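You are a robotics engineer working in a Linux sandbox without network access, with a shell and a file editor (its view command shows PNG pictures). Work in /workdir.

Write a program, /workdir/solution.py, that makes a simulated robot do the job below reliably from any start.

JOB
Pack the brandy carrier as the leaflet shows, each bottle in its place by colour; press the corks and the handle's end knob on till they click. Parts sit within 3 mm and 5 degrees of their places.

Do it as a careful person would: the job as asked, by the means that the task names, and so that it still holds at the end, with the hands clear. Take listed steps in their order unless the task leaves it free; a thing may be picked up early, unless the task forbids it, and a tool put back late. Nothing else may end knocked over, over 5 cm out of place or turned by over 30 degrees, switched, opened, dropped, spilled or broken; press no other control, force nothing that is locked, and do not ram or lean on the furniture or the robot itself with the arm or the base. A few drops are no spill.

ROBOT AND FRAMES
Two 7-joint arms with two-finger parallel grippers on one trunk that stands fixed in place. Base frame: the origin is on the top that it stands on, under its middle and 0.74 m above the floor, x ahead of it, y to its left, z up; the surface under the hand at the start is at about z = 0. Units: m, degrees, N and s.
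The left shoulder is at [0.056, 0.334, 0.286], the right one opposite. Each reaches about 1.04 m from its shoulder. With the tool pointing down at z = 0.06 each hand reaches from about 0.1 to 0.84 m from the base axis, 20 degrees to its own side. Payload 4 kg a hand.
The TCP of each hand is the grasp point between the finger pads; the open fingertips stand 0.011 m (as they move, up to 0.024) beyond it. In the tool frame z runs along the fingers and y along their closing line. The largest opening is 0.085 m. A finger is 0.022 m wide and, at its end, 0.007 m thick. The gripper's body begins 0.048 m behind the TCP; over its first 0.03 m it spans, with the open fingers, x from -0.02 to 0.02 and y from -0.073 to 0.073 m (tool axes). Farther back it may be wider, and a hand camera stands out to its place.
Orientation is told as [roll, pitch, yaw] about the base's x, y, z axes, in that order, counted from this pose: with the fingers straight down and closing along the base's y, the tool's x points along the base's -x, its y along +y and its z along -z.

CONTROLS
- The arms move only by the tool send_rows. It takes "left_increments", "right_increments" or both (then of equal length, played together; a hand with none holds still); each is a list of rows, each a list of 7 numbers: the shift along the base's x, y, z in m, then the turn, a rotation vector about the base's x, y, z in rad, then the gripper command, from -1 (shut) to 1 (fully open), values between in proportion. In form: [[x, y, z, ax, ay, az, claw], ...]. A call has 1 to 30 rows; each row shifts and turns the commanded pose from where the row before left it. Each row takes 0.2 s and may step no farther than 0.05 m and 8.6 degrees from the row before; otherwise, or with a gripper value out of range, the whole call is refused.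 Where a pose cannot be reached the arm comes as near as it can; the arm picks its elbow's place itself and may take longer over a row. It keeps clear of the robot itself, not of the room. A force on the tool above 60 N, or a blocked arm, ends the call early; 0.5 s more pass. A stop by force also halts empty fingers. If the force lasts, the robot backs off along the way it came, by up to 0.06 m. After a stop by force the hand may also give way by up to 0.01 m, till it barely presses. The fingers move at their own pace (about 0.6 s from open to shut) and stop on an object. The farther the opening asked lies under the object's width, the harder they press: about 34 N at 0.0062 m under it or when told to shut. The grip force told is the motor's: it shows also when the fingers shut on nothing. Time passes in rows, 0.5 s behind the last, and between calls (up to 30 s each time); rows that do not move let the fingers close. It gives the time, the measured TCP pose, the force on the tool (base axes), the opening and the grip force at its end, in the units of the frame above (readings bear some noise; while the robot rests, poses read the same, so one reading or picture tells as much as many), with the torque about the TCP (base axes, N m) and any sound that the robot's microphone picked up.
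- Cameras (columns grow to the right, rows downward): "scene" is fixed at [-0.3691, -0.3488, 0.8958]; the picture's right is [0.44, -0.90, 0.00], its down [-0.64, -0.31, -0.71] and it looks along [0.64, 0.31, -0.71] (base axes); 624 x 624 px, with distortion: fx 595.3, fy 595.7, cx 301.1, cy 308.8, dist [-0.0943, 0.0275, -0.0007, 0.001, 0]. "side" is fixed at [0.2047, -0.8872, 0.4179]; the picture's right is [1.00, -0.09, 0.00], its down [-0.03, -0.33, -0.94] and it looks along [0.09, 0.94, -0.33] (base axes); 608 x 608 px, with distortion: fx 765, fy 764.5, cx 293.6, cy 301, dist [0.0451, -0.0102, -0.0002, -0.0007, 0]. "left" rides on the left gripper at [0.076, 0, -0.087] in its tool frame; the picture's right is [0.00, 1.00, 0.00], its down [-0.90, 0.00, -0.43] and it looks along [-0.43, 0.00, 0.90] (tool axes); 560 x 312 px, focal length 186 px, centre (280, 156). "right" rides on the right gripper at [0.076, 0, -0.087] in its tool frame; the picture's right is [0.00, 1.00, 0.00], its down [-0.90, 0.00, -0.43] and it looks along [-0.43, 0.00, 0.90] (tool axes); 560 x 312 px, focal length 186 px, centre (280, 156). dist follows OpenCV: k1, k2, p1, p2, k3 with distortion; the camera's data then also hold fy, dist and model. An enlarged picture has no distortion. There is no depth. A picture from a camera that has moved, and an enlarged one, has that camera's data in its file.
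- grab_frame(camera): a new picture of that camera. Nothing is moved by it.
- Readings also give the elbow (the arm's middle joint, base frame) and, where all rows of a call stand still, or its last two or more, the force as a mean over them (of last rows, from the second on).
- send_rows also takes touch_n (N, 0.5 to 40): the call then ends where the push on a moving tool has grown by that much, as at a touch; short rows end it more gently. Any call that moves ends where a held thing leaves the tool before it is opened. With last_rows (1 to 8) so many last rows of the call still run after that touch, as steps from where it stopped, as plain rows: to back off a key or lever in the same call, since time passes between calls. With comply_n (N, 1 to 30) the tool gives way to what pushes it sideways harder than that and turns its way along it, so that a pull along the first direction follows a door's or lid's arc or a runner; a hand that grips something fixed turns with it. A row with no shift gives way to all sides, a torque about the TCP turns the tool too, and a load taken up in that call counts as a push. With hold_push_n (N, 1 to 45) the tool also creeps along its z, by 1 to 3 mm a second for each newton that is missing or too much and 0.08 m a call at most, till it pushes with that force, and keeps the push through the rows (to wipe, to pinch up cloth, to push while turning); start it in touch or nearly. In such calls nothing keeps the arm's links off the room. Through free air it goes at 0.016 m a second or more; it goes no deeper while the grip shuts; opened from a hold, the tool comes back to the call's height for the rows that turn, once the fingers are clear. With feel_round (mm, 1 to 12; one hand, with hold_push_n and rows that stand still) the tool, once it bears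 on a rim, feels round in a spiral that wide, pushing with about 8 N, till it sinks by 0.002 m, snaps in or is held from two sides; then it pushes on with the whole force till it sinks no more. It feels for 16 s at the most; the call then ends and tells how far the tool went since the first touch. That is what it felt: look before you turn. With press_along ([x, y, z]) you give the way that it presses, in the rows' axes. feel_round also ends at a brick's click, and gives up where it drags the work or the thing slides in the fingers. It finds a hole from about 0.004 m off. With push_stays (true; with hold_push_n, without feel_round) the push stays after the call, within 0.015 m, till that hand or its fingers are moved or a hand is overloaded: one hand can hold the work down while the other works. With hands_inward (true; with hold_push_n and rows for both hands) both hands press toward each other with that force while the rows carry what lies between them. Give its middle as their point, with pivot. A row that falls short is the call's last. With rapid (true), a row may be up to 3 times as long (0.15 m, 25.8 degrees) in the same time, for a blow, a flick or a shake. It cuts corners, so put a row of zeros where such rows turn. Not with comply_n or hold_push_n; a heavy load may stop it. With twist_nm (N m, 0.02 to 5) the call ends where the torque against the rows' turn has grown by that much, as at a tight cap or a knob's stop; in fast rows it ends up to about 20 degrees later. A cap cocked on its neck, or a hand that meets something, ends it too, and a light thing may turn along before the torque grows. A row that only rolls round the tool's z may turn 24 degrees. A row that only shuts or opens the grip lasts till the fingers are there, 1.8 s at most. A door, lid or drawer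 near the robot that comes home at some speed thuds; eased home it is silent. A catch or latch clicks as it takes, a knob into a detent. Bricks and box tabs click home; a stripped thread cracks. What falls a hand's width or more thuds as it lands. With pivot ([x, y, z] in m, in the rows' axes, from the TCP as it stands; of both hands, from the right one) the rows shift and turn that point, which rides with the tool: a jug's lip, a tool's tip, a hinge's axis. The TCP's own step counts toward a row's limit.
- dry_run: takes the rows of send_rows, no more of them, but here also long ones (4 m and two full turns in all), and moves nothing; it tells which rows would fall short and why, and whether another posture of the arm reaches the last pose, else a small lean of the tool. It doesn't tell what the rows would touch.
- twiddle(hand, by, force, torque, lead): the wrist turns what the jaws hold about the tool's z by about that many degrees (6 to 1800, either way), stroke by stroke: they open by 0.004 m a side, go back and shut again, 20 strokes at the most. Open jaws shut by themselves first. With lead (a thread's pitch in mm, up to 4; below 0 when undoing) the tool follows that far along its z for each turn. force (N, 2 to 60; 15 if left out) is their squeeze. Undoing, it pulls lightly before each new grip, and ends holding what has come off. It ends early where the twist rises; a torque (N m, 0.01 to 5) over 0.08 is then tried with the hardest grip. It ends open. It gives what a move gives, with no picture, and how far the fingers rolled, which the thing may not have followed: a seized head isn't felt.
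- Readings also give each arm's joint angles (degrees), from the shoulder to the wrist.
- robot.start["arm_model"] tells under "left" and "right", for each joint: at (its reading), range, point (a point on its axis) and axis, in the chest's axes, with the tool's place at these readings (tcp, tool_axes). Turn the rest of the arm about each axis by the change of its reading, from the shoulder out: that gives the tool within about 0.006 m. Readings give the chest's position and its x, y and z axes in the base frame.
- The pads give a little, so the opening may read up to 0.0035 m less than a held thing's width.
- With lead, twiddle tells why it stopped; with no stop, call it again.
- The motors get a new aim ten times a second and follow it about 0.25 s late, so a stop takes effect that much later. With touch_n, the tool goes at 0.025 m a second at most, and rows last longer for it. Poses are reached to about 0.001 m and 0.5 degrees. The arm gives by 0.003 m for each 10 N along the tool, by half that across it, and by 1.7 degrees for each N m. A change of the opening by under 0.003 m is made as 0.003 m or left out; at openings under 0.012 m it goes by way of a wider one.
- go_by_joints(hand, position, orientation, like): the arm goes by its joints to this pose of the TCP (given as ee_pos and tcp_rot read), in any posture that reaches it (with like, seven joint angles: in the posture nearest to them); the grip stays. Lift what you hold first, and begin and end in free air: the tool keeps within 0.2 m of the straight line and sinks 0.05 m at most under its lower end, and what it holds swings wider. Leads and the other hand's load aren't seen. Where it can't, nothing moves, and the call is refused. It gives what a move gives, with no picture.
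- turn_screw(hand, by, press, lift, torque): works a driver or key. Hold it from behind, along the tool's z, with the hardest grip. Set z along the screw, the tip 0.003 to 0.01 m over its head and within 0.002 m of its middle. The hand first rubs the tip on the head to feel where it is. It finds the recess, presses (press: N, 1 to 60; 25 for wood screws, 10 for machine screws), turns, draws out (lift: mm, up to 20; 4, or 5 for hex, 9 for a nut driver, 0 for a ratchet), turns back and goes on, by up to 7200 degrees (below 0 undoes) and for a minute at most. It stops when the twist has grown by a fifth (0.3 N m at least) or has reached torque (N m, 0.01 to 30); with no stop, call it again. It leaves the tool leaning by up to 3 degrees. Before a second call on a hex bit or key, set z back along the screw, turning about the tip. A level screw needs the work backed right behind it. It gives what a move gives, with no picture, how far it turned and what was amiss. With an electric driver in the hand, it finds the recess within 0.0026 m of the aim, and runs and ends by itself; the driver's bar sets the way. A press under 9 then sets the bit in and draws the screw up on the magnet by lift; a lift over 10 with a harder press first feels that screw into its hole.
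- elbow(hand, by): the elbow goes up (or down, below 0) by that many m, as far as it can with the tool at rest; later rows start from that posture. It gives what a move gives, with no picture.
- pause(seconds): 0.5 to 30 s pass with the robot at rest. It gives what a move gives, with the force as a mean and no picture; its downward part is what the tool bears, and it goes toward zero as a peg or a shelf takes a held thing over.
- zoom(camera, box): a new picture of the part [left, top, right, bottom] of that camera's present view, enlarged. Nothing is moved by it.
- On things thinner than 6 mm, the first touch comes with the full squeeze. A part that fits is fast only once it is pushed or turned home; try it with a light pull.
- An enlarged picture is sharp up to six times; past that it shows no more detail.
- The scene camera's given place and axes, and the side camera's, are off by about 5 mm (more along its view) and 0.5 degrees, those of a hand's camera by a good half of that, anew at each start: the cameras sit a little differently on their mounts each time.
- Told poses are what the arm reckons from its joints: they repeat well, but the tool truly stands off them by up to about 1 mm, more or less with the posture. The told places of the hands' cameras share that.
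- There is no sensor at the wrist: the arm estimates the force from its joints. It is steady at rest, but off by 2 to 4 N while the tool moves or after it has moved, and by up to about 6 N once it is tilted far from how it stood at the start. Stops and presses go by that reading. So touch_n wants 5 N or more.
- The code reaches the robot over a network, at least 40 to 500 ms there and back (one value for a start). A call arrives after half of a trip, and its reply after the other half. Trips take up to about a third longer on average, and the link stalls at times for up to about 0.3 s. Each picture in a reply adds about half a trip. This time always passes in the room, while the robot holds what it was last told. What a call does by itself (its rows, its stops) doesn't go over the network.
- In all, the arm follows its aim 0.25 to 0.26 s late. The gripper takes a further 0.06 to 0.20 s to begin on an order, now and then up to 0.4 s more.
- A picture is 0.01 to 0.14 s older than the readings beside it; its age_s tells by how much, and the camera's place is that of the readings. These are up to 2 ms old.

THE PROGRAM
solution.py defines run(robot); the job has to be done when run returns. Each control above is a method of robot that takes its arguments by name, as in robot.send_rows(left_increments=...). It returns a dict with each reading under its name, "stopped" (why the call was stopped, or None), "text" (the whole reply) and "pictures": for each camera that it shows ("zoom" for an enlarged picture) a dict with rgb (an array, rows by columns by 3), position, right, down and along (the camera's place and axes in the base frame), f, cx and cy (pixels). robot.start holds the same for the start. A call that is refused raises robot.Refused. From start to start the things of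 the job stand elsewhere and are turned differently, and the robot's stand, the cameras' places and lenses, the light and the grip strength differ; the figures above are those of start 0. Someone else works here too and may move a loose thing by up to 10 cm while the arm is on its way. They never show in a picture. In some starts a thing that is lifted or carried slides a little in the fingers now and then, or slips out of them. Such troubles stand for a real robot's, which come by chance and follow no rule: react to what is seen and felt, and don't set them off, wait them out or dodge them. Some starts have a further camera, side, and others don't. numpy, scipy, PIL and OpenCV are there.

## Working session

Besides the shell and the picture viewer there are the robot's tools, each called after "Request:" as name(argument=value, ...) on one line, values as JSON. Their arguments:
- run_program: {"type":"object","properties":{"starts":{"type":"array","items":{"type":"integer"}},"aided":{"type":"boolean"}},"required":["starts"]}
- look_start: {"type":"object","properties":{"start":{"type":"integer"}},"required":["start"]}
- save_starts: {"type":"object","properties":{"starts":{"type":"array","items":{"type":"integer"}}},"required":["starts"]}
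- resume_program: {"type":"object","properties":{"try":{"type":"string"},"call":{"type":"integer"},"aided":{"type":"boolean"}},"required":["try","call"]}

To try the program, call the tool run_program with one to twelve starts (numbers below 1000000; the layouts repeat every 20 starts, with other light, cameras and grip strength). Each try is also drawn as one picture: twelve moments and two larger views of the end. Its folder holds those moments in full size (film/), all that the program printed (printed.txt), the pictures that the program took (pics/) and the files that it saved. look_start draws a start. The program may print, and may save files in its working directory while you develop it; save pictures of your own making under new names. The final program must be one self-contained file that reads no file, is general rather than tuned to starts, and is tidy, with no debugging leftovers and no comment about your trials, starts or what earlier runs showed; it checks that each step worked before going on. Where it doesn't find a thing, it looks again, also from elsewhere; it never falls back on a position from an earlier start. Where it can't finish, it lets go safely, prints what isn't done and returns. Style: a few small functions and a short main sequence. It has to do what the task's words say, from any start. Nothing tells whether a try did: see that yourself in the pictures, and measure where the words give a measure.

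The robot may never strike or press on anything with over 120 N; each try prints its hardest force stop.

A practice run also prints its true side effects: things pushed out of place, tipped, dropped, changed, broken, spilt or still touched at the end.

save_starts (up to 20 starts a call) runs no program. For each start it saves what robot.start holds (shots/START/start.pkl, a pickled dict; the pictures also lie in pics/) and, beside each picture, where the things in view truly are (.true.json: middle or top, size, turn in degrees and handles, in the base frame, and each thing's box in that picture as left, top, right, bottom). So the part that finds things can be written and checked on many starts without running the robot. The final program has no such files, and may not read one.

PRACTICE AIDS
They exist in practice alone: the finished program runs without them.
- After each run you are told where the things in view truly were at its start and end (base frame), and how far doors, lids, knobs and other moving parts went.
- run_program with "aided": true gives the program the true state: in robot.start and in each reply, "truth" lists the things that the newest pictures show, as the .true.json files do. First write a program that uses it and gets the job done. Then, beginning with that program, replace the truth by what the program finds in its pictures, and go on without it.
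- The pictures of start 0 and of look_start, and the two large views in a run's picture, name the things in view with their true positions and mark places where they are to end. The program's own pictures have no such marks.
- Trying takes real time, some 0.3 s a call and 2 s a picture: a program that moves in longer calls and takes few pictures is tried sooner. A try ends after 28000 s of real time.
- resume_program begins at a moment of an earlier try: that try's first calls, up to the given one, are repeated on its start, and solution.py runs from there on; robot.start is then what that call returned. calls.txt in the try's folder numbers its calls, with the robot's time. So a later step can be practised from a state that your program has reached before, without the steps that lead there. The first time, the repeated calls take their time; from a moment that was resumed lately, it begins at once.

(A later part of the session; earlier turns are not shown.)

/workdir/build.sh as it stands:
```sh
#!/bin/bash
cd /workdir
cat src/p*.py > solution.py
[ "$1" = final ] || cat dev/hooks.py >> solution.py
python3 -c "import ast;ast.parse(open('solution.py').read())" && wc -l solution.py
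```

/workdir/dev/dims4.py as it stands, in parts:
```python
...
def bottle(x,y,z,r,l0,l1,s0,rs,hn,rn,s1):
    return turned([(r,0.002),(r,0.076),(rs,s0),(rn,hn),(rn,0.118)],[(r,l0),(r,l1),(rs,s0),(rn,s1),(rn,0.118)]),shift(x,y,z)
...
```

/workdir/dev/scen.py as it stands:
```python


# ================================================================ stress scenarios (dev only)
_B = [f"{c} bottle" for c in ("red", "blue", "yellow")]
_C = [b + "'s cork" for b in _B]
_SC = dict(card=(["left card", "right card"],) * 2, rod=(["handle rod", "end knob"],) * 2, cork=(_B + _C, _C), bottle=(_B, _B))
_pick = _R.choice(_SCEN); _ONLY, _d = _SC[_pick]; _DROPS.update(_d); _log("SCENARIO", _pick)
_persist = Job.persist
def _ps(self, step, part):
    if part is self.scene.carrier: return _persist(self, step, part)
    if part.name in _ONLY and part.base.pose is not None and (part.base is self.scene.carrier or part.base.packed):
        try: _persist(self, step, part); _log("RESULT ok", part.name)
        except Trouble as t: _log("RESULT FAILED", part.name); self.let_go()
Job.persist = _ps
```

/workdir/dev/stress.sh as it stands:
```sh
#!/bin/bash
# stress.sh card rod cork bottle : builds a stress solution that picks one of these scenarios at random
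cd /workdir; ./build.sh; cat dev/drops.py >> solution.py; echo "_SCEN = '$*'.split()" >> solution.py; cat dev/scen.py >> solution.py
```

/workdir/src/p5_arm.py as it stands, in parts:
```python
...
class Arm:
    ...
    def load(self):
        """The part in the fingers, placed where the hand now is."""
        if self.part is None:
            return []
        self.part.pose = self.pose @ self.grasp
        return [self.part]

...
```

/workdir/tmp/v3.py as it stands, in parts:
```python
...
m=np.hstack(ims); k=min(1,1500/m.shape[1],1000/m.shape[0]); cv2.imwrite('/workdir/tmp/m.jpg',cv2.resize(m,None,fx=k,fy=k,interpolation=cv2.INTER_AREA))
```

Request:
run_program(starts=[300,301,302,303,305,306,309,311,313,314,317,318], aided=true)

```text
start 300: the program ran to its end; ended at 2300 s after 649 calls; force stops 0; side effects: none; picture: runs/017_start300/film.png
truly, at the start (base frame, m): bottle carrier middle [0.213, 0.096, 0.085], turned -72.0 degrees; divider card middle [0.32, -0.075, 0.029], turned 0.0 degrees; divider card middle [0.32, -0.125, 0.029], turned 0.0 degrees; plum brandy bottle middle [0.33, 0.452, 0.059], turned -128.0 degrees; quince brandy bottle middle [0.243, 0.439, 0.059], turned 46.0 degrees; sage brandy bottle middle [0.101, 0.204, 0.059], turned 18.0 degrees; cherry liqueur bottle middle [0.347, 0.353, 0.059], turned -63.0 degrees; walnut liqueur bottle middle [0.393, 0.147, 0.059], turned -49.0 degrees; fig brandy bottle middle [0.183, 0.306, 0.059], turned -41.0 degrees; handle rod middle [0.401, -0.2, 0.026], turned 0.0 degrees; cork middle [0.062, 0.08, 0.013], turned 35.0 degrees; cork middle [0.272, -0.03, 0.013], turned -87.0 degrees; cork middle [0.377, -0.368, 0.013], turned 68.0 degrees; cork middle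 [0.396, 0.058, 0.013], turned -163.0 degrees; cork middle [0.257, -0.235, 0.013], turned -28.0 degrees; cork middle [0.066, -0.065, 0.013], turned 93.0 degrees
truly, at the end (base frame, m): bottle carrier middle [0.486, 0.3, 0.085], turned -92.0 degrees; divider card middle [0.321, -0.099, 0.023], turned 0.0 degrees; divider card middle [0.333, -0.108, 0.02], turned 5.0 degrees; plum brandy bottle middle [0.33, 0.452, 0.059], turned -128.0 degrees; quince brandy bottle middle [0.243, 0.439, 0.059], turned 46.0 degrees; sage brandy bottle middle [0.101, 0.204, 0.059], turned 18.0 degrees; cherry liqueur bottle middle [0.347, 0.353, 0.059], turned -63.0 degrees; walnut liqueur bottle middle [0.393, 0.147, 0.059], turned -49.0 degrees; fig brandy bottle middle [0.183, 0.306, 0.059], turned -41.0 degrees; handle rod middle [0.401, -0.2, 0.026], turned 0.0 degrees; cork middle [0.062, 0.08, 0.013], turned 35.0 degrees; cork middle [0.272, -0.03, 0.013], turned -87.0 degrees; cork middle [0.377, -0.368, 0.013], turned 68.0 degrees; cork middle [0.396, 0.058, 0.013], turned -163.0 degrees; cork middle [0.257, -0.235, 0.013], turned -28.0 degrees; cork middle [0.066, -0.065, 0.013], turned 93.0 degrees
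Trouble: the carrier is not where it was
Trouble: the left hand stopped on its way: stopped in row 2 (x): INDUCED drop
Trouble: the left hand stopped on its way: stopped in row 13 (left hand): the force on the tool changed by as much as was asked; the commanded pose now lies on the row's line, as far along as the tool got
Trouble: the fingers missed the left card
Trouble: the fingers missed the left card
Trouble: the fingers missed the left card
Trouble: there is no room to move the left card
Trouble: the fingers missed the left card
Trouble: the left hand stopped on its way: stopped in row 2 (x): INDUCED drop
Trouble: the right card is not to be seen
Trouble: the right card is not where it was
Trouble: the right card is not to be seen
Trouble: the right card is not where it was
Trouble: the right card is not where it was
Trouble: the right card is not where it was

start 301: the program ran to its end; ended at 1611 s after 528 calls; force stops 0; side effects: none; picture: runs/017_start301/film.png
truly, at the start (base frame, m): bottle carrier middle [0.262, 0.061, 0.085], turned 1.0 degrees; divider card middle [0.42, -0.125, 0.029], turned 0.0 degrees; divider card middle [0.42, -0.175, 0.029], turned 0.0 degrees; plum brandy bottle middle [0.497, 0.393, 0.059], turned -100.0 degrees; quince brandy bottle middle [0.34, 0.437, 0.059], turned 61.0 degrees; sage brandy bottle middle [0.3, 0.277, 0.059], turned 66.0 degrees; cherry liqueur bottle middle [0.446, 0.201, 0.059], turned -24.0 degrees; walnut liqueur bottle middle [0.439, 0.121, 0.059], turned 165.0 degrees; fig brandy bottle middle [0.386, 0.289, 0.059], turned 158.0 degrees; handle rod middle [0.501, -0.25, 0.026], turned 0.0 degrees; cork middle [0.415, 0.064, 0.013], turned -16.0 degrees; cork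 middle [0.286, 0.185, 0.013], turned -36.0 degrees; cork middle [0.381, -0.269, 0.013], turned -155.0 degrees; cork middle [0.368, -0.022, 0.013], turned 112.0 degrees; cork middle [0.091, -0.117, 0.013], turned -156.0 degrees; cork middle [0.327, -0.38, 0.013], turned -126.0 degrees
truly, at the end (base frame, m): bottle carrier middle [0.283, 0.06, 0.085], turned -90.0 degrees; divider card middle [0.283, 0.038, 0.033], turned -1.0 degrees; divider card middle [0.634, -0.201, 0.002], turned 0.0 degrees; plum brandy bottle middle [0.497, 0.393, 0.059], turned -100.0 degrees; quince brandy bottle middle [0.34, 0.437, 0.059], turned 61.0 degrees; sage brandy bottle middle [0.3, 0.277, 0.059], turned 66.0 degrees; cherry liqueur bottle middle [0.446, 0.201, 0.059], turned -24.0 degrees; walnut liqueur bottle middle [0.439, 0.121, 0.059], turned 165.0 degrees; fig brandy bottle middle [0.386, 0.289, 0.059], turned 158.0 degrees; handle rod middle [0.501, -0.25, 0.026], turned 0.0 degrees; cork middle [0.415, 0.064, 0.013], turned -16.0 degrees; cork middle [0.286, 0.185, 0.013], turned -36.0 degrees; cork middle [0.381, -0.269, 0.013], turned -155.0 degrees; cork middle [0.368, -0.021, 0.013], turned 113.0 degrees; cork middle [0.091, -0.117, 0.013], turned -156.0 degrees; cork middle [0.327, -0.38, 0.013], turned -126.0 degrees
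Trouble: the right hand stopped on its way: stopped in row 4 (x): INDUCED drop
Trouble: the fingers missed the left card
Trouble: the fingers missed the left card
Trouble: the fingers missed the left card
Trouble: the left card is not where it was
Trouble: the left card is not where it was
Trouble: the left hand stopped on its way: stopped in row 5 (left hand): the held thing left the tool; the commanded pose is now the measured one
Trouble: the right hand stopped on its way: stopped in row 9 (x): INDUCED drop
Trouble: the right card is not where it was

start 302: the program ran to its end; ended at 3071 s after 813 calls; force stops 0; side effects: none; picture: runs/017_start302/film.png
truly, at the start (base frame, m): bottle carrier middle [0.379, 0.031, 0.085], turned -92.0 degrees; divider card middle [0.42, -0.125, 0.029], turned 0.0 degrees; divider card middle [0.42, -0.175, 0.029], turned 0.0 degrees; plum brandy bottle middle [0.431, 0.362, 0.059], turned 115.0 degrees; quince brandy bottle middle [0.288, 0.35, 0.059], turned 172.0 degrees; sage brandy bottle middle [0.305, 0.203, 0.059], turned 36.0 degrees; cherry liqueur bottle middle [0.34, 0.285, 0.059], turned -75.0 degrees; walnut liqueur bottle middle [0.444, 0.195, 0.059], turned 112.0 degrees; fig brandy bottle middle [0.173, 0.273, 0.059], turned -71.0 degrees; handle rod middle [0.501, -0.25, 0.026], turned 0.0 degrees; cork middle [0.638, -0.167, 0.013], turned -155.0 degrees; cork middle [0.134, -0.212, 0.013], turned 26.0 degrees; cork middle [0.499, -0.021, 0.013], turned -110.0 degrees; cork middle [0.191, -0.218, 0.013], turned -26.0 degrees; cork middle [0.331, -0.277, 0.013], turned -113.0 degrees; cork middle [0.221, 0.093, 0.013], turned 17.0 degrees
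truly, at the end (base frame, m): bottle carrier middle [0.388, 0.064, 0.085], turned -53.0 degrees; divider card middle [0.401, 0.046, 0.033], turned -144.0 degrees; divider card middle [0.24, 0.0, 0.002], turned -135.0 degrees; plum brandy bottle middle [0.431, 0.362, 0.059], turned 115.0 degrees; quince brandy bottle middle [0.288, 0.35, 0.059], turned 172.0 degrees; sage brandy bottle middle [0.305, 0.203, 0.059], turned 36.0 degrees; cherry liqueur bottle middle [0.34, 0.285, 0.059], turned -75.0 degrees; walnut liqueur bottle middle [0.444, 0.195, 0.059], turned 112.0 degrees; fig brandy bottle middle [0.173, 0.273, 0.059], turned -71.0 degrees; handle rod middle [0.501, -0.25, 0.026], turned 0.0 degrees; cork middle [0.638, -0.167, 0.013], turned -155.0 degrees; cork middle [0.134, -0.212, 0.013], turned 26.0 degrees; cork middle [0.499, -0.021, 0.013], turned -110.0 degrees; cork middle [0.191, -0.218, 0.013], turned -26.0 degrees; cork middle [0.331, -0.277, 0.013], turned -113.0 degrees; cork middle [0.221, 0.093, 0.013], turned 17.0 degrees
Trouble: the carrier is not where it was
Trouble: the right hand stopped on its way: stopped in row 16 (x): INDUCED drop
Trouble: the fingers do not get round the left card
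Trouble: the fingers do not get round the left card
Trouble: the fingers do not get round the left card
Trouble: the fingers do not get round the left card
Trouble: the fingers do not get round the left card
Trouble: the fingers do not get round the left card
Trouble: the right hand stopped on its way: stopped in row 4 (x): INDUCED drop
Trouble: no hold suits the right card
Trouble: no hold suits the right card

start 303: the program ran to its end; ended at 1406 s after 453 calls; force stops 0; side effects: none; picture: runs/017_start303/film.png
truly, at the start (base frame, m): bottle carrier middle [0.329, 0.155, 0.085], turned -155.0 degrees; divider card middle [0.42, -0.025, 0.029], turned 0.0 degrees; divider card middle [0.42, -0.075, 0.029], turned 0.0 degrees; plum brandy bottle middle [0.323, 0.603, 0.059], turned -24.0 degrees; quince brandy bottle middle [0.137, 0.416, 0.059], turned -145.0 degrees; sage brandy bottle middle [0.244, 0.335, 0.059], turned 12.0 degrees; cherry liqueur bottle middle [0.414, 0.466, 0.059], turned -15.0 degrees; walnut liqueur bottle middle [0.434, 0.272, 0.059], turned -11.0 degrees; fig brandy bottle middle [0.425, 0.372, 0.059], turned -36.0 degrees; handle rod middle [0.501, -0.15, 0.026], turned 0.0 degrees; cork middle [0.302, -0.216, 0.013], turned 44.0 degrees; cork middle [0.346, -0.143, 0.013], turned -164.0 degrees; cork middle [0.493, 0.095, 0.013], turned -153.0 degrees; cork middle [0.408, -0.211, 0.013], turned 120.0 degrees; cork middle [0.143, 0.04, 0.013], turned 135.0 degrees; cork middle [0.12, -0.151, 0.013], turned 126.0 degrees
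truly, at the end (base frame, m): bottle carrier middle [0.343, 0.141, 0.085], turned -89.0 degrees; divider card middle [0.343, 0.118, 0.033], turned 0.0 degrees; divider card middle [0.343, 0.163, 0.033], turned 1.0 degrees; plum brandy bottle middle [0.323, 0.603, 0.059], turned -24.0 degrees; quince brandy bottle middle [0.137, 0.416, 0.059], turned -145.0 degrees; sage brandy bottle middle [0.244, 0.335, 0.059], turned 12.0 degrees; cherry liqueur bottle middle [0.414, 0.466, 0.059], turned -15.0 degrees; walnut liqueur bottle middle [0.434, 0.272, 0.059], turned -11.0 degrees; fig brandy bottle middle [0.425, 0.372, 0.059], turned -36.0 degrees; handle rod middle [0.501, -0.15, 0.026], turned 0.0 degrees; cork middle [0.302, -0.216, 0.013], turned 44.0 degrees; cork middle [0.346, -0.143, 0.013], turned -164.0 degrees; cork middle [0.501, 0.086, 0.012], turned -85.0 degrees; cork middle [0.408, -0.211, 0.013], turned 120.0 degrees; cork middle [0.143, 0.04, 0.013], turned 135.0 degrees; cork middle [0.12, -0.151, 0.013], turned 126.0 degrees
Trouble: the left hand stopped on its way: stopped in row 11 (x): INDUCED drop
Trouble: the left hand stopped on its way: stopped in row 11 (x): INDUCED drop
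Trouble: the left hand stopped on its way: stopped in row 4 (left hand): the held thing left the tool; the commanded pose is now the measured one
Trouble: the fingers missed the right card
Trouble: the fingers missed the right card
Trouble: the fingers missed the right card

start 305: the program ran to its end; ended at 4572 s after 1278 calls; force stops 0; side effects: none; picture: runs/017_start305/film.png
truly, at the start (base frame, m): bottle carrier middle [0.212, 0.055, 0.085], turned 78.0 degrees; divider card middle [0.37, -0.175, 0.029], turned 0.0 degrees; divider card middle [0.37, -0.225, 0.029], turned 0.0 degrees; plum brandy bottle middle [0.351, 0.329, 0.059], turned 10.0 degrees; quince brandy bottle middle [0.24, 0.388, 0.059], turned -64.0 degrees; sage brandy bottle middle [0.096, 0.07, 0.059], turned 3.0 degrees; cherry liqueur bottle middle [0.392, 0.215, 0.059], turned -3.0 degrees; walnut liqueur bottle middle [0.425, 0.151, 0.059], turned 114.0 degrees; fig brandy bottle middle [0.255, 0.216, 0.059], turned -129.0 degrees; handle rod middle [0.451, -0.3, 0.026], turned 0.0 degrees; cork middle [0.329, -0.313, 0.013], turned 126.0 degrees; cork middle [0.336, 0.07, 0.013], turned -23.0 degrees; cork middle [0.078, -0.148, 0.013], turned 88.0 degrees; cork middle [0.419, 0.049, 0.013], turned 103.0 degrees; cork middle [0.08, -0.035, 0.013], turned 105.0 degrees; cork middle [0.345, -0.034, 0.013], turned 122.0 degrees
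truly, at the end (base frame, m): bottle carrier middle [0.524, 0.0, 0.085], turned -90.0 degrees; divider card middle [0.524, -0.022, 0.033], turned -1.0 degrees; divider card middle [0.524, 0.022, 0.033], turned 1.0 degrees; plum brandy bottle middle [0.351, 0.329, 0.059], turned 10.0 degrees; quince brandy bottle middle [0.24, 0.388, 0.059], turned -64.0 degrees; sage brandy bottle middle [0.096, 0.07, 0.059], turned 3.0 degrees; cherry liqueur bottle middle [0.392, 0.215, 0.059], turned -3.0 degrees; walnut liqueur bottle middle [0.425, 0.151, 0.059], turned 114.0 degrees; fig brandy bottle middle [0.255, 0.216, 0.059], turned -129.0 degrees; handle rod middle [0.451, -0.3, 0.026], turned 0.0 degrees; cork middle [0.27, -0.393, 0.013], turned 135.0 degrees; cork middle [0.336, 0.07, 0.013], turned -23.0 degrees; cork middle [0.078, -0.148, 0.013], turned 88.0 degrees; cork middle [0.419, 0.049, 0.013], turned 103.0 degrees; cork middle [0.08, -0.035, 0.013], turned 105.0 degrees; cork middle [0.345, -0.034, 0.013], turned 122.0 degrees
Trouble: the left hand stopped on its way: stopped in row 6 (x): INDUCED drop
Trouble: no hold suits the left card
Trouble: no hold suits the left card
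Trouble: the left card is not to be seen
Trouble: the left card is not to be seen
Trouble: the fingers do not get round the left card
Trouble: the right hand stopped on its way: stopped in row 3 (x): INDUCED drop
Trouble: no hold suits the right card
Trouble: no hold suits the right card
Trouble: no hold suits the right card
Trouble: no hold suits the right card
Trouble: the right card is not where it was

start 306: the program ran to its end; ended at 741 s after 253 calls; force stops 0; side effects: none; picture: runs/017_start306/film.png
truly, at the start (base frame, m): bottle carrier middle [0.191, 0.042, 0.085], turned 101.0 degrees; divider card middle [0.32, -0.175, 0.029], turned 0.0 degrees; divider card middle [0.32, -0.225, 0.029], turned 0.0 degrees; plum brandy bottle middle [0.332, 0.346, 0.059], turned -142.0 degrees; quince brandy bottle middle [0.127, 0.26, 0.059], turned -109.0 degrees; sage brandy bottle middle [0.184, 0.17, 0.059], turned 155.0 degrees; cherry liqueur bottle middle [0.341, 0.205, 0.059], turned -100.0 degrees; walnut liqueur bottle middle [0.343, -0.018, 0.059], turned -87.0 degrees; fig brandy bottle middle [0.257, 0.246, 0.059], turned -72.0 degrees; handle rod middle [0.401, -0.3, 0.026], turned 0.0 degrees; cork middle [0.124, -0.188, 0.013], turned -23.0 degrees; cork middle [0.055, -0.064, 0.013], turned -163.0 degrees; cork middle [0.093, 0.123, 0.013], turned -48.0 degrees; cork middle [0.447, -0.069, 0.013], turned 156.0 degrees; cork middle [0.288, 0.073, 0.013], turned -180.0 degrees; cork middle [0.307, -0.315, 0.013], turned 159.0 degrees
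truly, at the end (base frame, m): bottle carrier middle [0.544, -0.14, 0.085], turned -90.0 degrees; divider card middle [0.544, -0.162, 0.033], turned -1.0 degrees; divider card middle [0.543, -0.118, 0.033], turned -178.0 degrees; plum brandy bottle middle [0.332, 0.346, 0.059], turned -142.0 degrees; quince brandy bottle middle [0.127, 0.26, 0.059], turned -109.0 degrees; sage brandy bottle middle [0.184, 0.17, 0.059], turned 155.0 degrees; cherry liqueur bottle middle [0.341, 0.205, 0.059], turned -100.0 degrees; walnut liqueur bottle middle [0.343, -0.018, 0.059], turned -87.0 degrees; fig brandy bottle middle [0.257, 0.246, 0.059], turned -72.0 degrees; handle rod middle [0.401, -0.3, 0.026], turned 0.0 degrees; cork middle [0.124, -0.188, 0.013], turned -23.0 degrees; cork middle [0.055, -0.064, 0.013], turned -163.0 degrees; cork middle [0.093, 0.123, 0.013], turned -48.0 degrees; cork middle [0.447, -0.069, 0.013], turned 156.0 degrees; cork middle [0.288, 0.073, 0.013], turned -180.0 degrees; cork middle [0.307, -0.315, 0.013], turned 159.0 degrees
Trouble: the right hand stopped on its way: stopped in row 11 (x): INDUCED drop
Trouble: the right hand stopped on its way: stopped in row 4 (right hand): the held thing left the tool; the commanded pose is now the measured one
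Trouble: the right hand stopped on its way: stopped in row 2 (x): INDUCED drop

start 309: the program ran to its end; ended at 1246 s after 375 calls; force stops 0; side effects: none; picture: runs/017_start309/film.png
truly, at the start (base frame, m): bottle carrier middle [0.363, -0.068, 0.085], turned -145.0 degrees; divider card middle [0.42, -0.275, 0.029], turned 0.0 degrees; divider card middle [0.42, -0.325, 0.029], turned 0.0 degrees; plum brandy bottle middle [0.416, 0.283, 0.059], turned -47.0 degrees; quince brandy bottle middle [0.138, 0.22, 0.059], turned 121.0 degrees; sage brandy bottle middle [0.297, 0.11, 0.059], turned -9.0 degrees; cherry liqueur bottle middle [0.467, 0.136, 0.059], turned 9.0 degrees; walnut liqueur bottle middle [0.426, 0.061, 0.059], turned -88.0 degrees; fig brandy bottle middle [0.124, 0.004, 0.059], turned 126.0 degrees; handle rod middle [0.501, -0.4, 0.026], turned 0.0 degrees; cork middle [0.566, -0.254, 0.013], turned -138.0 degrees; cork middle [0.213, -0.104, 0.013], turned -14.0 degrees; cork middle [0.558, -0.327, 0.013], turned 96.0 degrees; cork middle [0.283, -0.203, 0.013], turned 96.0 degrees; cork middle [0.563, -0.044, 0.013], turned -13.0 degrees; cork middle [0.197, -0.316, 0.013], turned 159.0 degrees
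truly, at the end (base frame, m): bottle carrier middle [0.402, -0.081, 0.085], turned -91.0 degrees; divider card middle [0.421, -0.166, 0.024], turned -1.0 degrees; divider card middle [0.403, -0.058, 0.033], turned 0.0 degrees; plum brandy bottle middle [0.416, 0.283, 0.059], turned -47.0 degrees; quince brandy bottle middle [0.138, 0.22, 0.059], turned 121.0 degrees; sage brandy bottle middle [0.297, 0.11, 0.059], turned -9.0 degrees; cherry liqueur bottle middle [0.467, 0.136, 0.059], turned 9.0 degrees; walnut liqueur bottle middle [0.426, 0.061, 0.059], turned -88.0 degrees; fig brandy bottle middle [0.124, 0.004, 0.059], turned 126.0 degrees; handle rod middle [0.501, -0.4, 0.026], turned 0.0 degrees; cork middle [0.566, -0.254, 0.013], turned -138.0 degrees; cork middle [0.213, -0.104, 0.013], turned -14.0 degrees; cork middle [0.558, -0.327, 0.013], turned 96.0 degrees; cork middle [0.283, -0.203, 0.013], turned 96.0 degrees; cork middle [0.563, -0.044, 0.013], turned -13.0 degrees; cork middle [0.197, -0.316, 0.013], turned 159.0 degrees
Trouble: the right hand stopped on its way: stopped in row 2 (x): INDUCED drop
Trouble: the right hand stopped on its way: stopped in row 11 (x): INDUCED drop
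Trouble: the right card is not to be seen
Trouble: the right card is not to be seen
Trouble: the right card is not to be seen
Trouble: the right card is not to be seen
Trouble: the right card is not to be seen
Trouble: the right card is not to be seen

start 311: the program ran to its end; ended at 2023 s after 614 calls; force stops 0; side effects: none; picture: runs/017_start311/film.png
truly, at the start (base frame, m): bottle carrier middle [0.362, 0.057, 0.085], turned -94.0 degrees; divider card middle [0.42, -0.125, 0.029], turned 0.0 degrees; divider card middle [0.42, -0.175, 0.029], turned 0.0 degrees; plum brandy bottle middle [0.467, 0.342, 0.059], turned 101.0 degrees; quince brandy bottle middle [0.328, 0.498, 0.059], turned 23.0 degrees; sage brandy bottle middle [0.329, 0.249, 0.059], turned -152.0 degrees; cherry liqueur bottle middle [0.368, 0.334, 0.059], turned -56.0 degrees; walnut liqueur bottle middle [0.433, 0.262, 0.059], turned -170.0 degrees; fig brandy bottle middle [0.198, 0.275, 0.059], turned 94.0 degrees; handle rod middle [0.501, -0.25, 0.026], turned 0.0 degrees; cork middle [0.207, 0.088, 0.013], turned 119.0 degrees; cork middle [0.454, -0.018, 0.013], turned -134.0 degrees; cork middle [0.335, -0.273, 0.013], turned -44.0 degrees; cork middle [0.485, 0.114, 0.013], turned -72.0 degrees; cork middle [0.537, -0.019, 0.013], turned 87.0 degrees; cork middle [0.152, -0.216, 0.013], turned 75.0 degrees
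truly, at the end (base frame, m): bottle carrier middle [0.399, 0.036, 0.086], turned -64.0 degrees; divider card middle [0.435, -0.057, 0.002], turned 8.0 degrees; divider card middle [0.425, -0.152, 0.02], turned 0.0 degrees; plum brandy bottle middle [0.467, 0.342, 0.059], turned 101.0 degrees; quince brandy bottle middle [0.328, 0.498, 0.059], turned 23.0 degrees; sage brandy bottle middle [0.329, 0.249, 0.059], turned -152.0 degrees; cherry liqueur bottle middle [0.368, 0.334, 0.059], turned -56.0 degrees; walnut liqueur bottle middle [0.433, 0.262, 0.059], turned -170.0 degrees; fig brandy bottle middle [0.198, 0.275, 0.059], turned 94.0 degrees; handle rod middle [0.501, -0.25, 0.026], turned 0.0 degrees; cork middle [0.207, 0.088, 0.013], turned 119.0 degrees; cork middle [0.51, -0.007, 0.011], turned 44.0 degrees; cork middle [0.335, -0.273, 0.013], turned -44.0 degrees; cork middle [0.485, 0.114, 0.013], turned -72.0 degrees; cork middle [0.537, -0.019, 0.013], turned 87.0 degrees; cork middle [0.152, -0.216, 0.013], turned 75.0 degrees
Trouble: the carrier is not where it was
Trouble: the right hand stopped on its way: stopped in row 4 (x): INDUCED drop
Trouble: the fingers missed the left card
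Trouble: the fingers missed the left card
Trouble: the fingers missed the left card
Trouble: the fingers missed the left card
Trouble: the fingers missed the left card
Trouble: the fingers missed the left card
Trouble: the right hand stopped on its way: stopped in row 10 (x): INDUCED drop
Trouble: the right card is not to be seen
Trouble: the right card is not to be seen
Trouble: no hand reaches the right card
Trouble: no hand reaches the right card
Trouble: no hand reaches the right card
Trouble: no hand reaches the right card

start 313: the program ran to its end; ended at 2006 s after 615 calls; force stops 0; side effects: none; picture: runs/017_start313/film.png
truly, at the start (base frame, m): bottle carrier middle [0.405, -0.129, 0.085], turned 15.0 degrees; divider card middle [0.42, -0.275, 0.029], turned 0.0 degrees; divider card middle [0.42, -0.325, 0.029], turned 0.0 degrees; plum brandy bottle middle [0.478, 0.231, 0.059], turned -141.0 degrees; quince brandy bottle middle [0.21, 0.283, 0.059], turned -151.0 degrees; sage brandy bottle middle [0.177, -0.068, 0.059], turned -148.0 degrees; cherry liqueur bottle middle [0.367, 0.107, 0.059], turned -80.0 degrees; walnut liqueur bottle middle [0.469, 0.006, 0.059], turned 71.0 degrees; fig brandy bottle middle [0.226, 0.074, 0.059], turned -23.0 degrees; handle rod middle [0.501, -0.4, 0.026], turned 0.0 degrees; cork middle [0.276, -0.107, 0.013], turned -9.0 degrees; cork middle [0.619, -0.256, 0.013], turned 82.0 degrees; cork middle [0.377, -0.225, 0.013], turned 97.0 degrees; cork middle [0.249, -0.175, 0.013], turned -179.0 degrees; cork middle [0.431, -0.4, 0.013], turned 121.0 degrees; cork middle [0.239, -0.389, 0.013], turned -18.0 degrees
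truly, at the end (base frame, m): bottle carrier middle [0.343, 0.22, 0.085], turned -89.0 degrees; divider card middle [0.343, 0.197, 0.033], turned 0.0 degrees; divider card middle [0.425, -0.302, 0.02], turned 0.0 degrees; plum brandy bottle middle [0.478, 0.231, 0.059], turned -141.0 degrees; quince brandy bottle middle [0.21, 0.283, 0.059], turned -151.0 degrees; sage brandy bottle middle [0.177, -0.068, 0.059], turned -148.0 degrees; cherry liqueur bottle middle [0.367, 0.107, 0.059], turned -80.0 degrees; walnut liqueur bottle middle [0.469, 0.006, 0.059], turned 71.0 degrees; fig brandy bottle middle [0.226, 0.074, 0.059], turned -23.0 degrees; handle rod middle [0.501, -0.4, 0.026], turned 0.0 degrees; cork middle [0.276, -0.107, 0.013], turned -9.0 degrees; cork middle [0.619, -0.256, 0.013], turned 82.0 degrees; cork middle [0.377, -0.225, 0.013], turned 97.0 degrees; cork middle [0.249, -0.175, 0.013], turned -179.0 degrees; cork middle [0.431, -0.4, 0.013], turned 121.0 degrees; cork middle [0.239, -0.389, 0.013], turned -18.0 degrees
Trouble: the right hand stopped on its way: stopped in row 4 (x): INDUCED drop
Trouble: the fingers missed the left card
Trouble: the fingers missed the left card
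Trouble: the fingers missed the left card
Trouble: the fingers missed the left card
Trouble: the fingers missed the left card
Trouble: the fingers missed the left card
Trouble: the right hand stopped on its way: stopped in row 16 (x): INDUCED drop
Trouble: the right card is not where it was
Trouble: the right card is not where it was
Trouble: the right card is not where it was

start 314: the program ran to its end; ended at 1353 s after 379 calls; force stops 0; side effects: none; picture: runs/017_start314/film.png
truly, at the start (base frame, m): bottle carrier middle [0.272, 0.096, 0.085], turned 170.0 degrees; divider card middle [0.42, -0.075, 0.029], turned 0.0 degrees; divider card middle [0.42, -0.125, 0.029], turned 0.0 degrees; plum brandy bottle middle [0.431, 0.408, 0.059], turned -94.0 degrees; quince brandy bottle middle [0.227, 0.49, 0.059], turned 169.0 degrees; sage brandy bottle middle [0.231, 0.275, 0.059], turned -49.0 degrees; cherry liqueur bottle middle [0.474, 0.265, 0.059], turned 75.0 degrees; walnut liqueur bottle middle [0.4, 0.301, 0.059], turned -178.0 degrees; fig brandy bottle middle [0.308, 0.361, 0.059], turned -95.0 degrees; handle rod middle [0.501, -0.2, 0.026], turned 0.0 degrees; cork middle [0.187, -0.104, 0.013], turned 51.0 degrees; cork middle [0.354, -0.217, 0.013], turned -131.0 degrees; cork middle [0.424, -0.256, 0.013], turned 136.0 degrees; cork middle [0.659, -0.08, 0.013], turned -1.0 degrees; cork middle [0.446, 0.144, 0.013], turned 104.0 degrees; cork middle [0.4, -0.038, 0.013], turned 28.0 degrees
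truly, at the end (base frame, m): bottle carrier middle [0.32, 0.121, 0.085], turned -90.0 degrees; divider card middle [0.348, 0.088, 0.083], turned -2.0 degrees; divider card middle [0.32, 0.143, 0.033], turned 0.0 degrees; plum brandy bottle middle [0.431, 0.408, 0.059], turned -94.0 degrees; quince brandy bottle middle [0.227, 0.49, 0.059], turned 169.0 degrees; sage brandy bottle middle [0.231, 0.275, 0.059], turned -49.0 degrees; cherry liqueur bottle middle [0.474, 0.265, 0.059], turned 75.0 degrees; walnut liqueur bottle middle [0.4, 0.301, 0.059], turned -178.0 degrees; fig brandy bottle middle [0.308, 0.361, 0.059], turned -95.0 degrees; handle rod middle [0.501, -0.2, 0.026], turned 0.0 degrees; cork middle [0.187, -0.104, 0.013], turned 51.0 degrees; cork middle [0.354, -0.217, 0.013], turned -131.0 degrees; cork middle [0.424, -0.256, 0.013], turned 136.0 degrees; cork middle [0.659, -0.08, 0.013], turned -1.0 degrees; cork middle [0.446, 0.144, 0.013], turned 104.0 degrees; cork middle [0.4, -0.038, 0.013], turned 28.0 degrees
Trouble: the right hand stopped on its way: stopped in row 11 (x): INDUCED drop
Trouble: the right hand stopped on its way: stopped in row 14 (x): INDUCED drop
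Trouble: the right card is not to be seen
Trouble: the right card is not to be seen
Trouble: the right card is not to be seen
Trouble: the right card is not to be seen
Trouble: the right card is not to be seen
Trouble: the right card is not to be seen

start 317: the program ran to its end; ended at 1405 s after 452 calls; force stops 1, the hardest at 62 N; side effects: none; picture: runs/017_start317/film.png
truly, at the start (base frame, m): bottle carrier middle [0.228, -0.021, 0.085], turned 145.0 degrees; divider card middle [0.42, -0.225, 0.029], turned 0.0 degrees; divider card middle [0.42, -0.275, 0.029], turned 0.0 degrees; plum brandy bottle middle [0.313, 0.276, 0.059], turned -15.0 degrees; quince brandy bottle middle [0.111, 0.2, 0.059], turned 176.0 degrees; sage brandy bottle middle [0.415, 0.129, 0.059], turned 50.0 degrees; cherry liqueur bottle middle [0.391, 0.253, 0.059], turned 49.0 degrees; walnut liqueur bottle middle [0.39, -0.008, 0.059], turned 95.0 degrees; fig brandy bottle middle [0.281, 0.138, 0.059], turned 97.0 degrees; handle rod middle [0.501, -0.35, 0.026], turned 0.0 degrees; cork middle [0.256, -0.355, 0.013], turned -21.0 degrees; cork middle [0.453, -0.06, 0.013], turned -135.0 degrees; cork middle [0.399, -0.311, 0.013], turned 65.0 degrees; cork middle [0.205, -0.362, 0.013], turned 50.0 degrees; cork middle [0.575, -0.307, 0.013], turned 100.0 degrees; cork middle [0.351, -0.37, 0.013], turned 44.0 degrees
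truly, at the end (base frame, m): bottle carrier middle [0.282, 0.0, 0.085], turned -89.0 degrees; divider card middle [0.282, -0.023, 0.033], turned 179.0 degrees; divider card middle [0.423, -0.255, 0.02], turned 0.0 degrees; plum brandy bottle middle [0.313, 0.276, 0.059], turned -15.0 degrees; quince brandy bottle middle [0.111, 0.2, 0.059], turned 176.0 degrees; sage brandy bottle middle [0.415, 0.129, 0.059], turned 50.0 degrees; cherry liqueur bottle middle [0.391, 0.253, 0.059], turned 49.0 degrees; walnut liqueur bottle middle [0.39, -0.008, 0.059], turned 95.0 degrees; fig brandy bottle middle [0.281, 0.138, 0.059], turned 97.0 degrees; handle rod middle [0.501, -0.35, 0.026], turned 0.0 degrees; cork middle [0.256, -0.355, 0.013], turned -21.0 degrees; cork middle [0.453, -0.06, 0.013], turned -135.0 degrees; cork middle [0.399, -0.311, 0.013], turned 65.0 degrees; cork middle [0.205, -0.362, 0.013], turned 50.0 degrees; cork middle [0.575, -0.307, 0.013], turned 100.0 degrees; cork middle [0.351, -0.37, 0.013], turned 44.0 degrees
Trouble: the right hand stopped on its way: stopped in row 3 (x): INDUCED drop
Trouble: the fingers missed the left card
Trouble: the fingers missed the left card
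Trouble: the fingers missed the left card
Trouble: the fingers missed the left card
Trouble: the left card is not to be seen
Trouble: the fingers missed the left card
Trouble: the right hand stopped on its way: stopped in row 8 (x): INDUCED drop

start 318: the program ran to its end; ended at 1358 s after 395 calls; force stops 0; side effects: none; picture: runs/017_start318/film.png
truly, at the start (base frame, m): bottle carrier middle [0.367, -0.09, 0.085], turned 4.0 degrees; divider card middle [0.42, -0.225, 0.029], turned 0.0 degrees; divider card middle [0.42, -0.275, 0.029], turned 0.0 degrees; plum brandy bottle middle [0.471, 0.297, 0.059], turned -128.0 degrees; quince brandy bottle middle [0.368, 0.284, 0.059], turned 65.0 degrees; sage brandy bottle middle [0.161, 0.003, 0.059], turned 156.0 degrees; cherry liqueur bottle middle [0.292, 0.102, 0.059], turned 112.0 degrees; walnut liqueur bottle middle [0.355, 0.019, 0.059], turned 12.0 degrees; fig brandy bottle middle [0.251, 0.217, 0.059], turned -75.0 degrees; handle rod middle [0.501, -0.35, 0.026], turned 0.0 degrees; cork middle [0.28, -0.373, 0.013], turned 134.0 degrees; cork middle [0.376, 0.082, 0.013], turned 97.0 degrees; cork middle [0.169, -0.208, 0.013], turned -135.0 degrees; cork middle [0.594, -0.126, 0.013], turned -92.0 degrees; cork middle [0.118, -0.231, 0.013], turned -90.0 degrees; cork middle [0.259, -0.037, 0.013], turned 176.0 degrees
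truly, at the end (base frame, m): bottle carrier middle [0.484, 0.02, 0.085], turned -90.0 degrees; divider card middle [0.484, -0.003, 0.033], turned 180.0 degrees; divider card middle [0.483, 0.043, 0.033], turned 1.0 degrees; plum brandy bottle middle [0.471, 0.297, 0.059], turned -128.0 degrees; quince brandy bottle middle [0.368, 0.284, 0.059], turned 65.0 degrees; sage brandy bottle middle [0.161, 0.003, 0.059], turned 156.0 degrees; cherry liqueur bottle middle [0.292, 0.102, 0.059], turned 112.0 degrees; walnut liqueur bottle middle [0.355, 0.019, 0.059], turned 12.0 degrees; fig brandy bottle middle [0.251, 0.217, 0.059], turned -75.0 degrees; handle rod middle [0.501, -0.35, 0.026], turned 0.0 degrees; cork middle [0.28, -0.373, 0.013], turned 134.0 degrees; cork middle [0.376, 0.082, 0.013], turned 97.0 degrees; cork middle [0.169, -0.208, 0.013], turned -135.0 degrees; cork middle [0.594, -0.126, 0.013], turned -92.0 degrees; cork middle [0.118, -0.231, 0.013], turned -90.0 degrees; cork middle [0.259, -0.037, 0.013], turned 176.0 degrees
Trouble: the right hand stopped on its way: stopped in row 9 (x): INDUCED drop
Trouble: the left card is not where it was
Trouble: the left card is not where it was
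Trouble: the right hand stopped on its way: stopped in row 6 (x): INDUCED drop
```

```bash
cd /workdir
for r in runs/017_*; do echo "== $r"; grep -E "^(TRUTH|RESULT)" $r/log.txt | sed -e "s/'centre': //g; s/'foot_top_z': [^,}]*//g" | cut -c1-170; done; cat dev/seg.sh
```

```text
== runs/017_start300
TRUTH left card [{[0.329, -0.125, 0.037], 'yaw': 0.0, 'tilt': 11, , 0.069]}]
RESULT FAILED left card
TRUTH right card []
RESULT FAILED right card
== runs/017_start301
TRUTH left card [{[0.427, -0.151, 0.02], 'yaw': 0.0, 'tilt': 90, , 0.021]}]
RESULT FAILED left card
TRUTH right card [{[0.396, -0.052, 0.013], 'yaw': 8.0, 'tilt': 61, , 0.027]}, {[0.634, -0.201, 0.002], 'yaw': 0.0, 'tilt': 90, , 0.003]}]
RESULT ok right card
== runs/017_start302
TRUTH left card [{[0.433, 0.06, 0.002], 'yaw': 0.0, 'tilt': 90, , 0.003]}]
RESULT FAILED left card
TRUTH right card [{[0.423, -0.094, 0.014], 'yaw': 0.0, 'tilt': 119, , 0.027]}]
RESULT ok right card
== runs/017_start303
TRUTH left card [{[0.421, -0.075, 0.029], 'yaw': 0.0, 'tilt': 0, , 0.054]}]
RESULT ok left card
TRUTH right card [{[0.425, 0.174, 0.002], 'yaw': -85.0, 'tilt': 90, , 0.003]}]
RESULT ok right card
== runs/017_start305
TRUTH left card [{[0.363, -0.253, 0.015], 'yaw': 0.0, 'tilt': 122, , 0.029]}]
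RESULT ok left card
TRUTH right card [{[0.371, -0.14, 0.012], 'yaw': 0.0, 'tilt': 116, , 0.025]}]
RESULT ok right card
== runs/017_start306
TRUTH left card [{[0.421, -0.188, 0.03], 'yaw': -2.0, 'tilt': 7, , 0.06]}]
RESULT ok left card
TRUTH right card [{[0.321, -0.175, 0.029], 'yaw': 0.0, 'tilt': 0, , 0.054]}]
RESULT ok right card
== runs/017_start309
TRUTH left card [{[0.419, -0.325, 0.029], 'yaw': 0.0, 'tilt': 0, , 0.054]}]
RESULT ok left card
TRUTH right card [{[0.421, -0.166, 0.024], 'yaw': -1.0, 'tilt': 22, , 0.048]}]
RESULT FAILED right card
== runs/017_start311
TRUTH left card [{[0.425, -0.151, 0.02], 'yaw': 0.0, 'tilt': 90, , 0.021]}]
RESULT FAILED left card
TRUTH right card [{[0.394, -0.021, 0.002], 'yaw': 4.0, 'tilt': 90, , 0.003]}]
RESULT FAILED right card
== runs/017_start313
TRUTH left card [{[0.426, -0.301, 0.02], 'yaw': 0.0, 'tilt': 90, , 0.021]}]
RESULT FAILED left card
TRUTH right card [{[0.425, -0.165, 0.002], 'yaw': 76.0, 'tilt': 90, , 0.003]}]
RESULT ok right card
== runs/017_start314
TRUTH left card [{[0.419, -0.125, 0.029], 'yaw': 0.0, 'tilt': 0, , 0.054]}]
RESULT ok left card
TRUTH right card [{[0.348, 0.088, 0.083], 'yaw': -2.0, 'tilt': 0, , 0.108]}]
RESULT FAILED right card
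== runs/017_start317
TRUTH left card [{[0.425, -0.251, 0.02], 'yaw': 0.0, 'tilt': 90, , 0.021]}]
RESULT FAILED left card
TRUTH right card [{[0.413, -0.163, 0.002], 'yaw': -1.0, 'tilt': 90, , 0.003]}]
RESULT ok right card
== runs/017_start318
TRUTH left card [{[0.552, -0.175, 0.005], 'yaw': -64.0, 'tilt': 97, , 0.009]}]
RESULT ok left card
TRUTH right card [{[0.436, -0.194, 0.018], 'yaw': -14.0, 'tilt': 97, , 0.024]}]
RESULT ok right card
#!/bin/bash
# seg.sh RUN 'from regex' 'to regex' : part of the log, carrier fits thinned
awk -v a="$2" -v b="$3" '$0~a{f=1} f&&$0~b&&n++>0{exit} f{print; n++}' /workdir/runs/$1/log.txt | sed -E "s/ cpu [0-9.]+//; s/\{'touch_n': ([0-9]+)\}/T\1/; s/ +/ /g; s/\[ /[/g; s/ \]/]/g; s/yaw /y/; s/ share//; s/the force on the tool changed by as much/TOUCH/; s/stopped in row/row/" | cut -c1-${4:-170}
```

```bash
cd /workdir; grep -n -B9 "missed the left" runs/017_start311/log.txt | cut -c1-210 | head -24;  grep -n -B7 "missed the left" runs/017_start313/log.txt | cut -c1-210 | head -18
```

```text
132-fetch left card
133-move_to 
134-  plan7 left pick [ 382.9 -151.5   40.3] h180.0 t-45.0 put [465.7  25.7  88.2] h45.0 t45.0 c19.9 cpu 3.6
135-take left left card 
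136-  400.6 l n1  -> [456.7  60.  379.5] h-25.2 t4.7 err[-0.1 -0.1  0.   0.1  0.   0. ] F[-0. -1.  0.] w74.3 g0 e20   
137-  411.5 l n22  -> [ 382.2 -151.1   85.5] h180.2 t-45.0 err[-0.7  0.5  0.2 -0.  -0.   0.2] F[ 2. -2. -1.] w74.3 g0 e92   
138-  fit17 left card share 0.94 d[ 1.54 -0.58 -1.96  0.    0.    0.03] at [ 426.67 -177.1    18.17] yaw -179.9 cpu 0.2
139-  415.2 l n3 {'touch_n': 7} -> [ 384.9 -152.6   38.5] h180.1 t-45.0 err[ 0.4 -0.5  0.2 -0.1 -0.   0.1] F[ 1. -1. -1.] w74.3 g0 e95   
140-  420.9 l n1  -> [ 385.  -151.6   39.9] h180.3 t-45.0 err[0.1 1.  1.4 0.4 0.  0.1] F[2. 0. 3.] w52.7 g26 e94   
141:TROUBLE in take: the fingers missed the left card
142:TROUBLE in fetch: the fingers missed the left card
143:TROUBLE in pack: the fingers missed the left card
--
176-fetch left card
177-move_to 
178-  plan9 left pick [ 381.9 -152.1   41. ] h179.5 t-44.9 put [465.7  25.7  88.2] h45.0 t45.0 c19.4 cpu 4.0
179-take left left card 
180-  556.3 l n1  -> [481.5  60.6 380.4] h-10.1 t5.0 err[0.  0.  0.1 0.  0.  0. ] F[ 0. -1. -2.] w74.3 g0 e27   
181-  568.4 l n25  -> [ 382.4 -151.    85.3] h179.5 t-45.1 err[ 0.4  1.2 -0.7 -0.2 -0.2 -0. ] F[ 1. -0. -2.] w74.3 g0 e119   
182-  fit20 left card share 0.98 d[ 0.82 -0.7  -1.96 -0.   -0.   -0.04] at [ 424.68 -178.18   18.76] yaw 179.5 cpu 0.2
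183-  572.1 l n3 {'touch_n': 7} -> [ 382.6 -153.2   39.3] h179.4 t-44.9 err[-0.2 -0.4  0.3  0.2  0.  -0.1] F[ 1. -1. -2.] w74.3 g0 e118   
184-  577.9 l n1  -> [ 382.2 -151.7   40.4] h179.6 t-45.0 err[-0.4  1.5  1.1  0.1 -0.1  0.1] F[1. 2. 0.] w52.7 g27 e117   
185:TROUBLE in take: the fingers missed the left card
186:TROUBLE in fetch: the fingers missed the left card
103-take right left card 
104-  299.2 l n28  -> [259.3 489.8 380. ] h40.0 t9.8 err[-0.7 -0.2 -0.  -0.1  0.2  0. ] F[1. 0. 2.] w85.2 g0 e32   
105-  300.4 r n1  -> [ 260.2 -490.3  380.2] h-39.9 t9.8 err[ 0.1  0.  -0.1  0.   0.   0. ] F[2. 1. 0.] w74.0 g0 e46   
106-  306.4 r n19  -> [ 446.9 -301.1   84. ] h0.1 t0.3 err[-0.3  0.1 -0.1  0.2 -0.3 -0.3] F[-0.  0. -0.] w74.0 g0 e6   
107-  fit15 left card share 0.84 d[ 0.2  -0.43 -0.26  0.   -0.   -0.04] at [ 425.61 -326.75   19.82] yaw -179.7 cpu 0.1
108-  310.1 r n3 {'touch_n': 7} -> [ 447.7 -301.8   39.5] h0.3 t-0.1 err[ 0.2 -0.2  0.6 -0.1  0.1 -0. ] F[ 2.  0. -1.] w74.0 g0 e5   
109-  315.9 r n1  -> [ 447.7 -301.    40. ] h0.2 t-0.0 err[ 0.   0.8  0.5  0.1 -0.1 -0.1] F[2. 3. 3.] w52.8 g27 e6   
110:TROUBLE in take: the fingers missed the left card
111:TROUBLE in fetch: the fingers missed the left card
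112:TROUBLE in pack: the fingers missed the left card
--
148-take right left card 
149-  439.7 l n31  -> [260.3 489.9 379.9] h40.0 t9.9 err[ 0.3 -0.1 -0.1 -0.1  0.  -0. ] F[ 2. -2.  1.] w85.2 g0 e59   
150-  440.8 r n1  -> [ 260.3 -489.6  380.9] h-40.1 t10.0 err[ 0.  -0.1  1.2  0.   0.   0. ] F[1. 2. 0.] w74.4 g0 e45   
151-  446.8 r n19  -> [ 447.  -303.1   83.8] h0.1 t-0.1 err[ 0.2 -0.5 -0.5 -0.1  0.1 -0.1] F[1. 2. 1.] w74.4 g0 e7   
152-  fit18 left card share 0.92 d[ 0.02 -0.04 -0.23 -0.   -0.   -0.02] at [ 424.86 -327.68   20.  ] yaw -179.8 cpu 0.1
153-  450.6 r n3 {'touch_n': 7} -> [ 446.2 -302.4   38.7] h0.1 t-0.0 err[-0.6  0.2 -0.3 -0.1 -0.  -0.1] F[-0.  1.  0.] w74.4 g0 e7   
154-  456.4 r n1  -> [ 447.3 -301.    40.1] h-0.1 t0.2 err[ 1.1  1.4  1.4  0.3 -0.2 -0.2] F[0. 5. 1.] w52.8 g28 e8   
```

```bash
cd /workdir; cat tmp/v3.py; python3 - <<'E'
import cv2,numpy as np,pickle
ims=[]
for run,n in (('017_start313',15),('017_start311',17),('017_start313',14)):
    d=pickle.load(open(f'/workdir/runs/{run}/fit{n:03d}.pkl','rb'))
    for v in d['views'][:2]: ims.append(cv2.imdecode(v[0],1)[...,::-1])
ims=ims[:4]
cv2.imwrite('/workdir/tmp/m.jpg',cv2.resize(np.vstack([np.hstack(ims[:2]),np.hstack(ims[2:4])]),None,fx=1.2,fy=1.2))
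E
```

```text
import sys,cv2,numpy as np
run=sys.argv[1]; ims=[cv2.imread(f'/workdir/runs/{run}/fit{int(n):03d}.jpg') for n in sys.argv[2:]]
h=max(i.shape[0] for i in ims); ims=[np.vstack([i,np.zeros((h-i.shape[0],*i.shape[1:]),np.uint8)]) for i in ims]
m=np.hstack(ims); k=min(1,1500/m.shape[1],1000/m.shape[0]); cv2.imwrite('/workdir/tmp/m.jpg',cv2.resize(m,None,fx=k,fy=k,interpolation=cv2.INTER_AREA))
```

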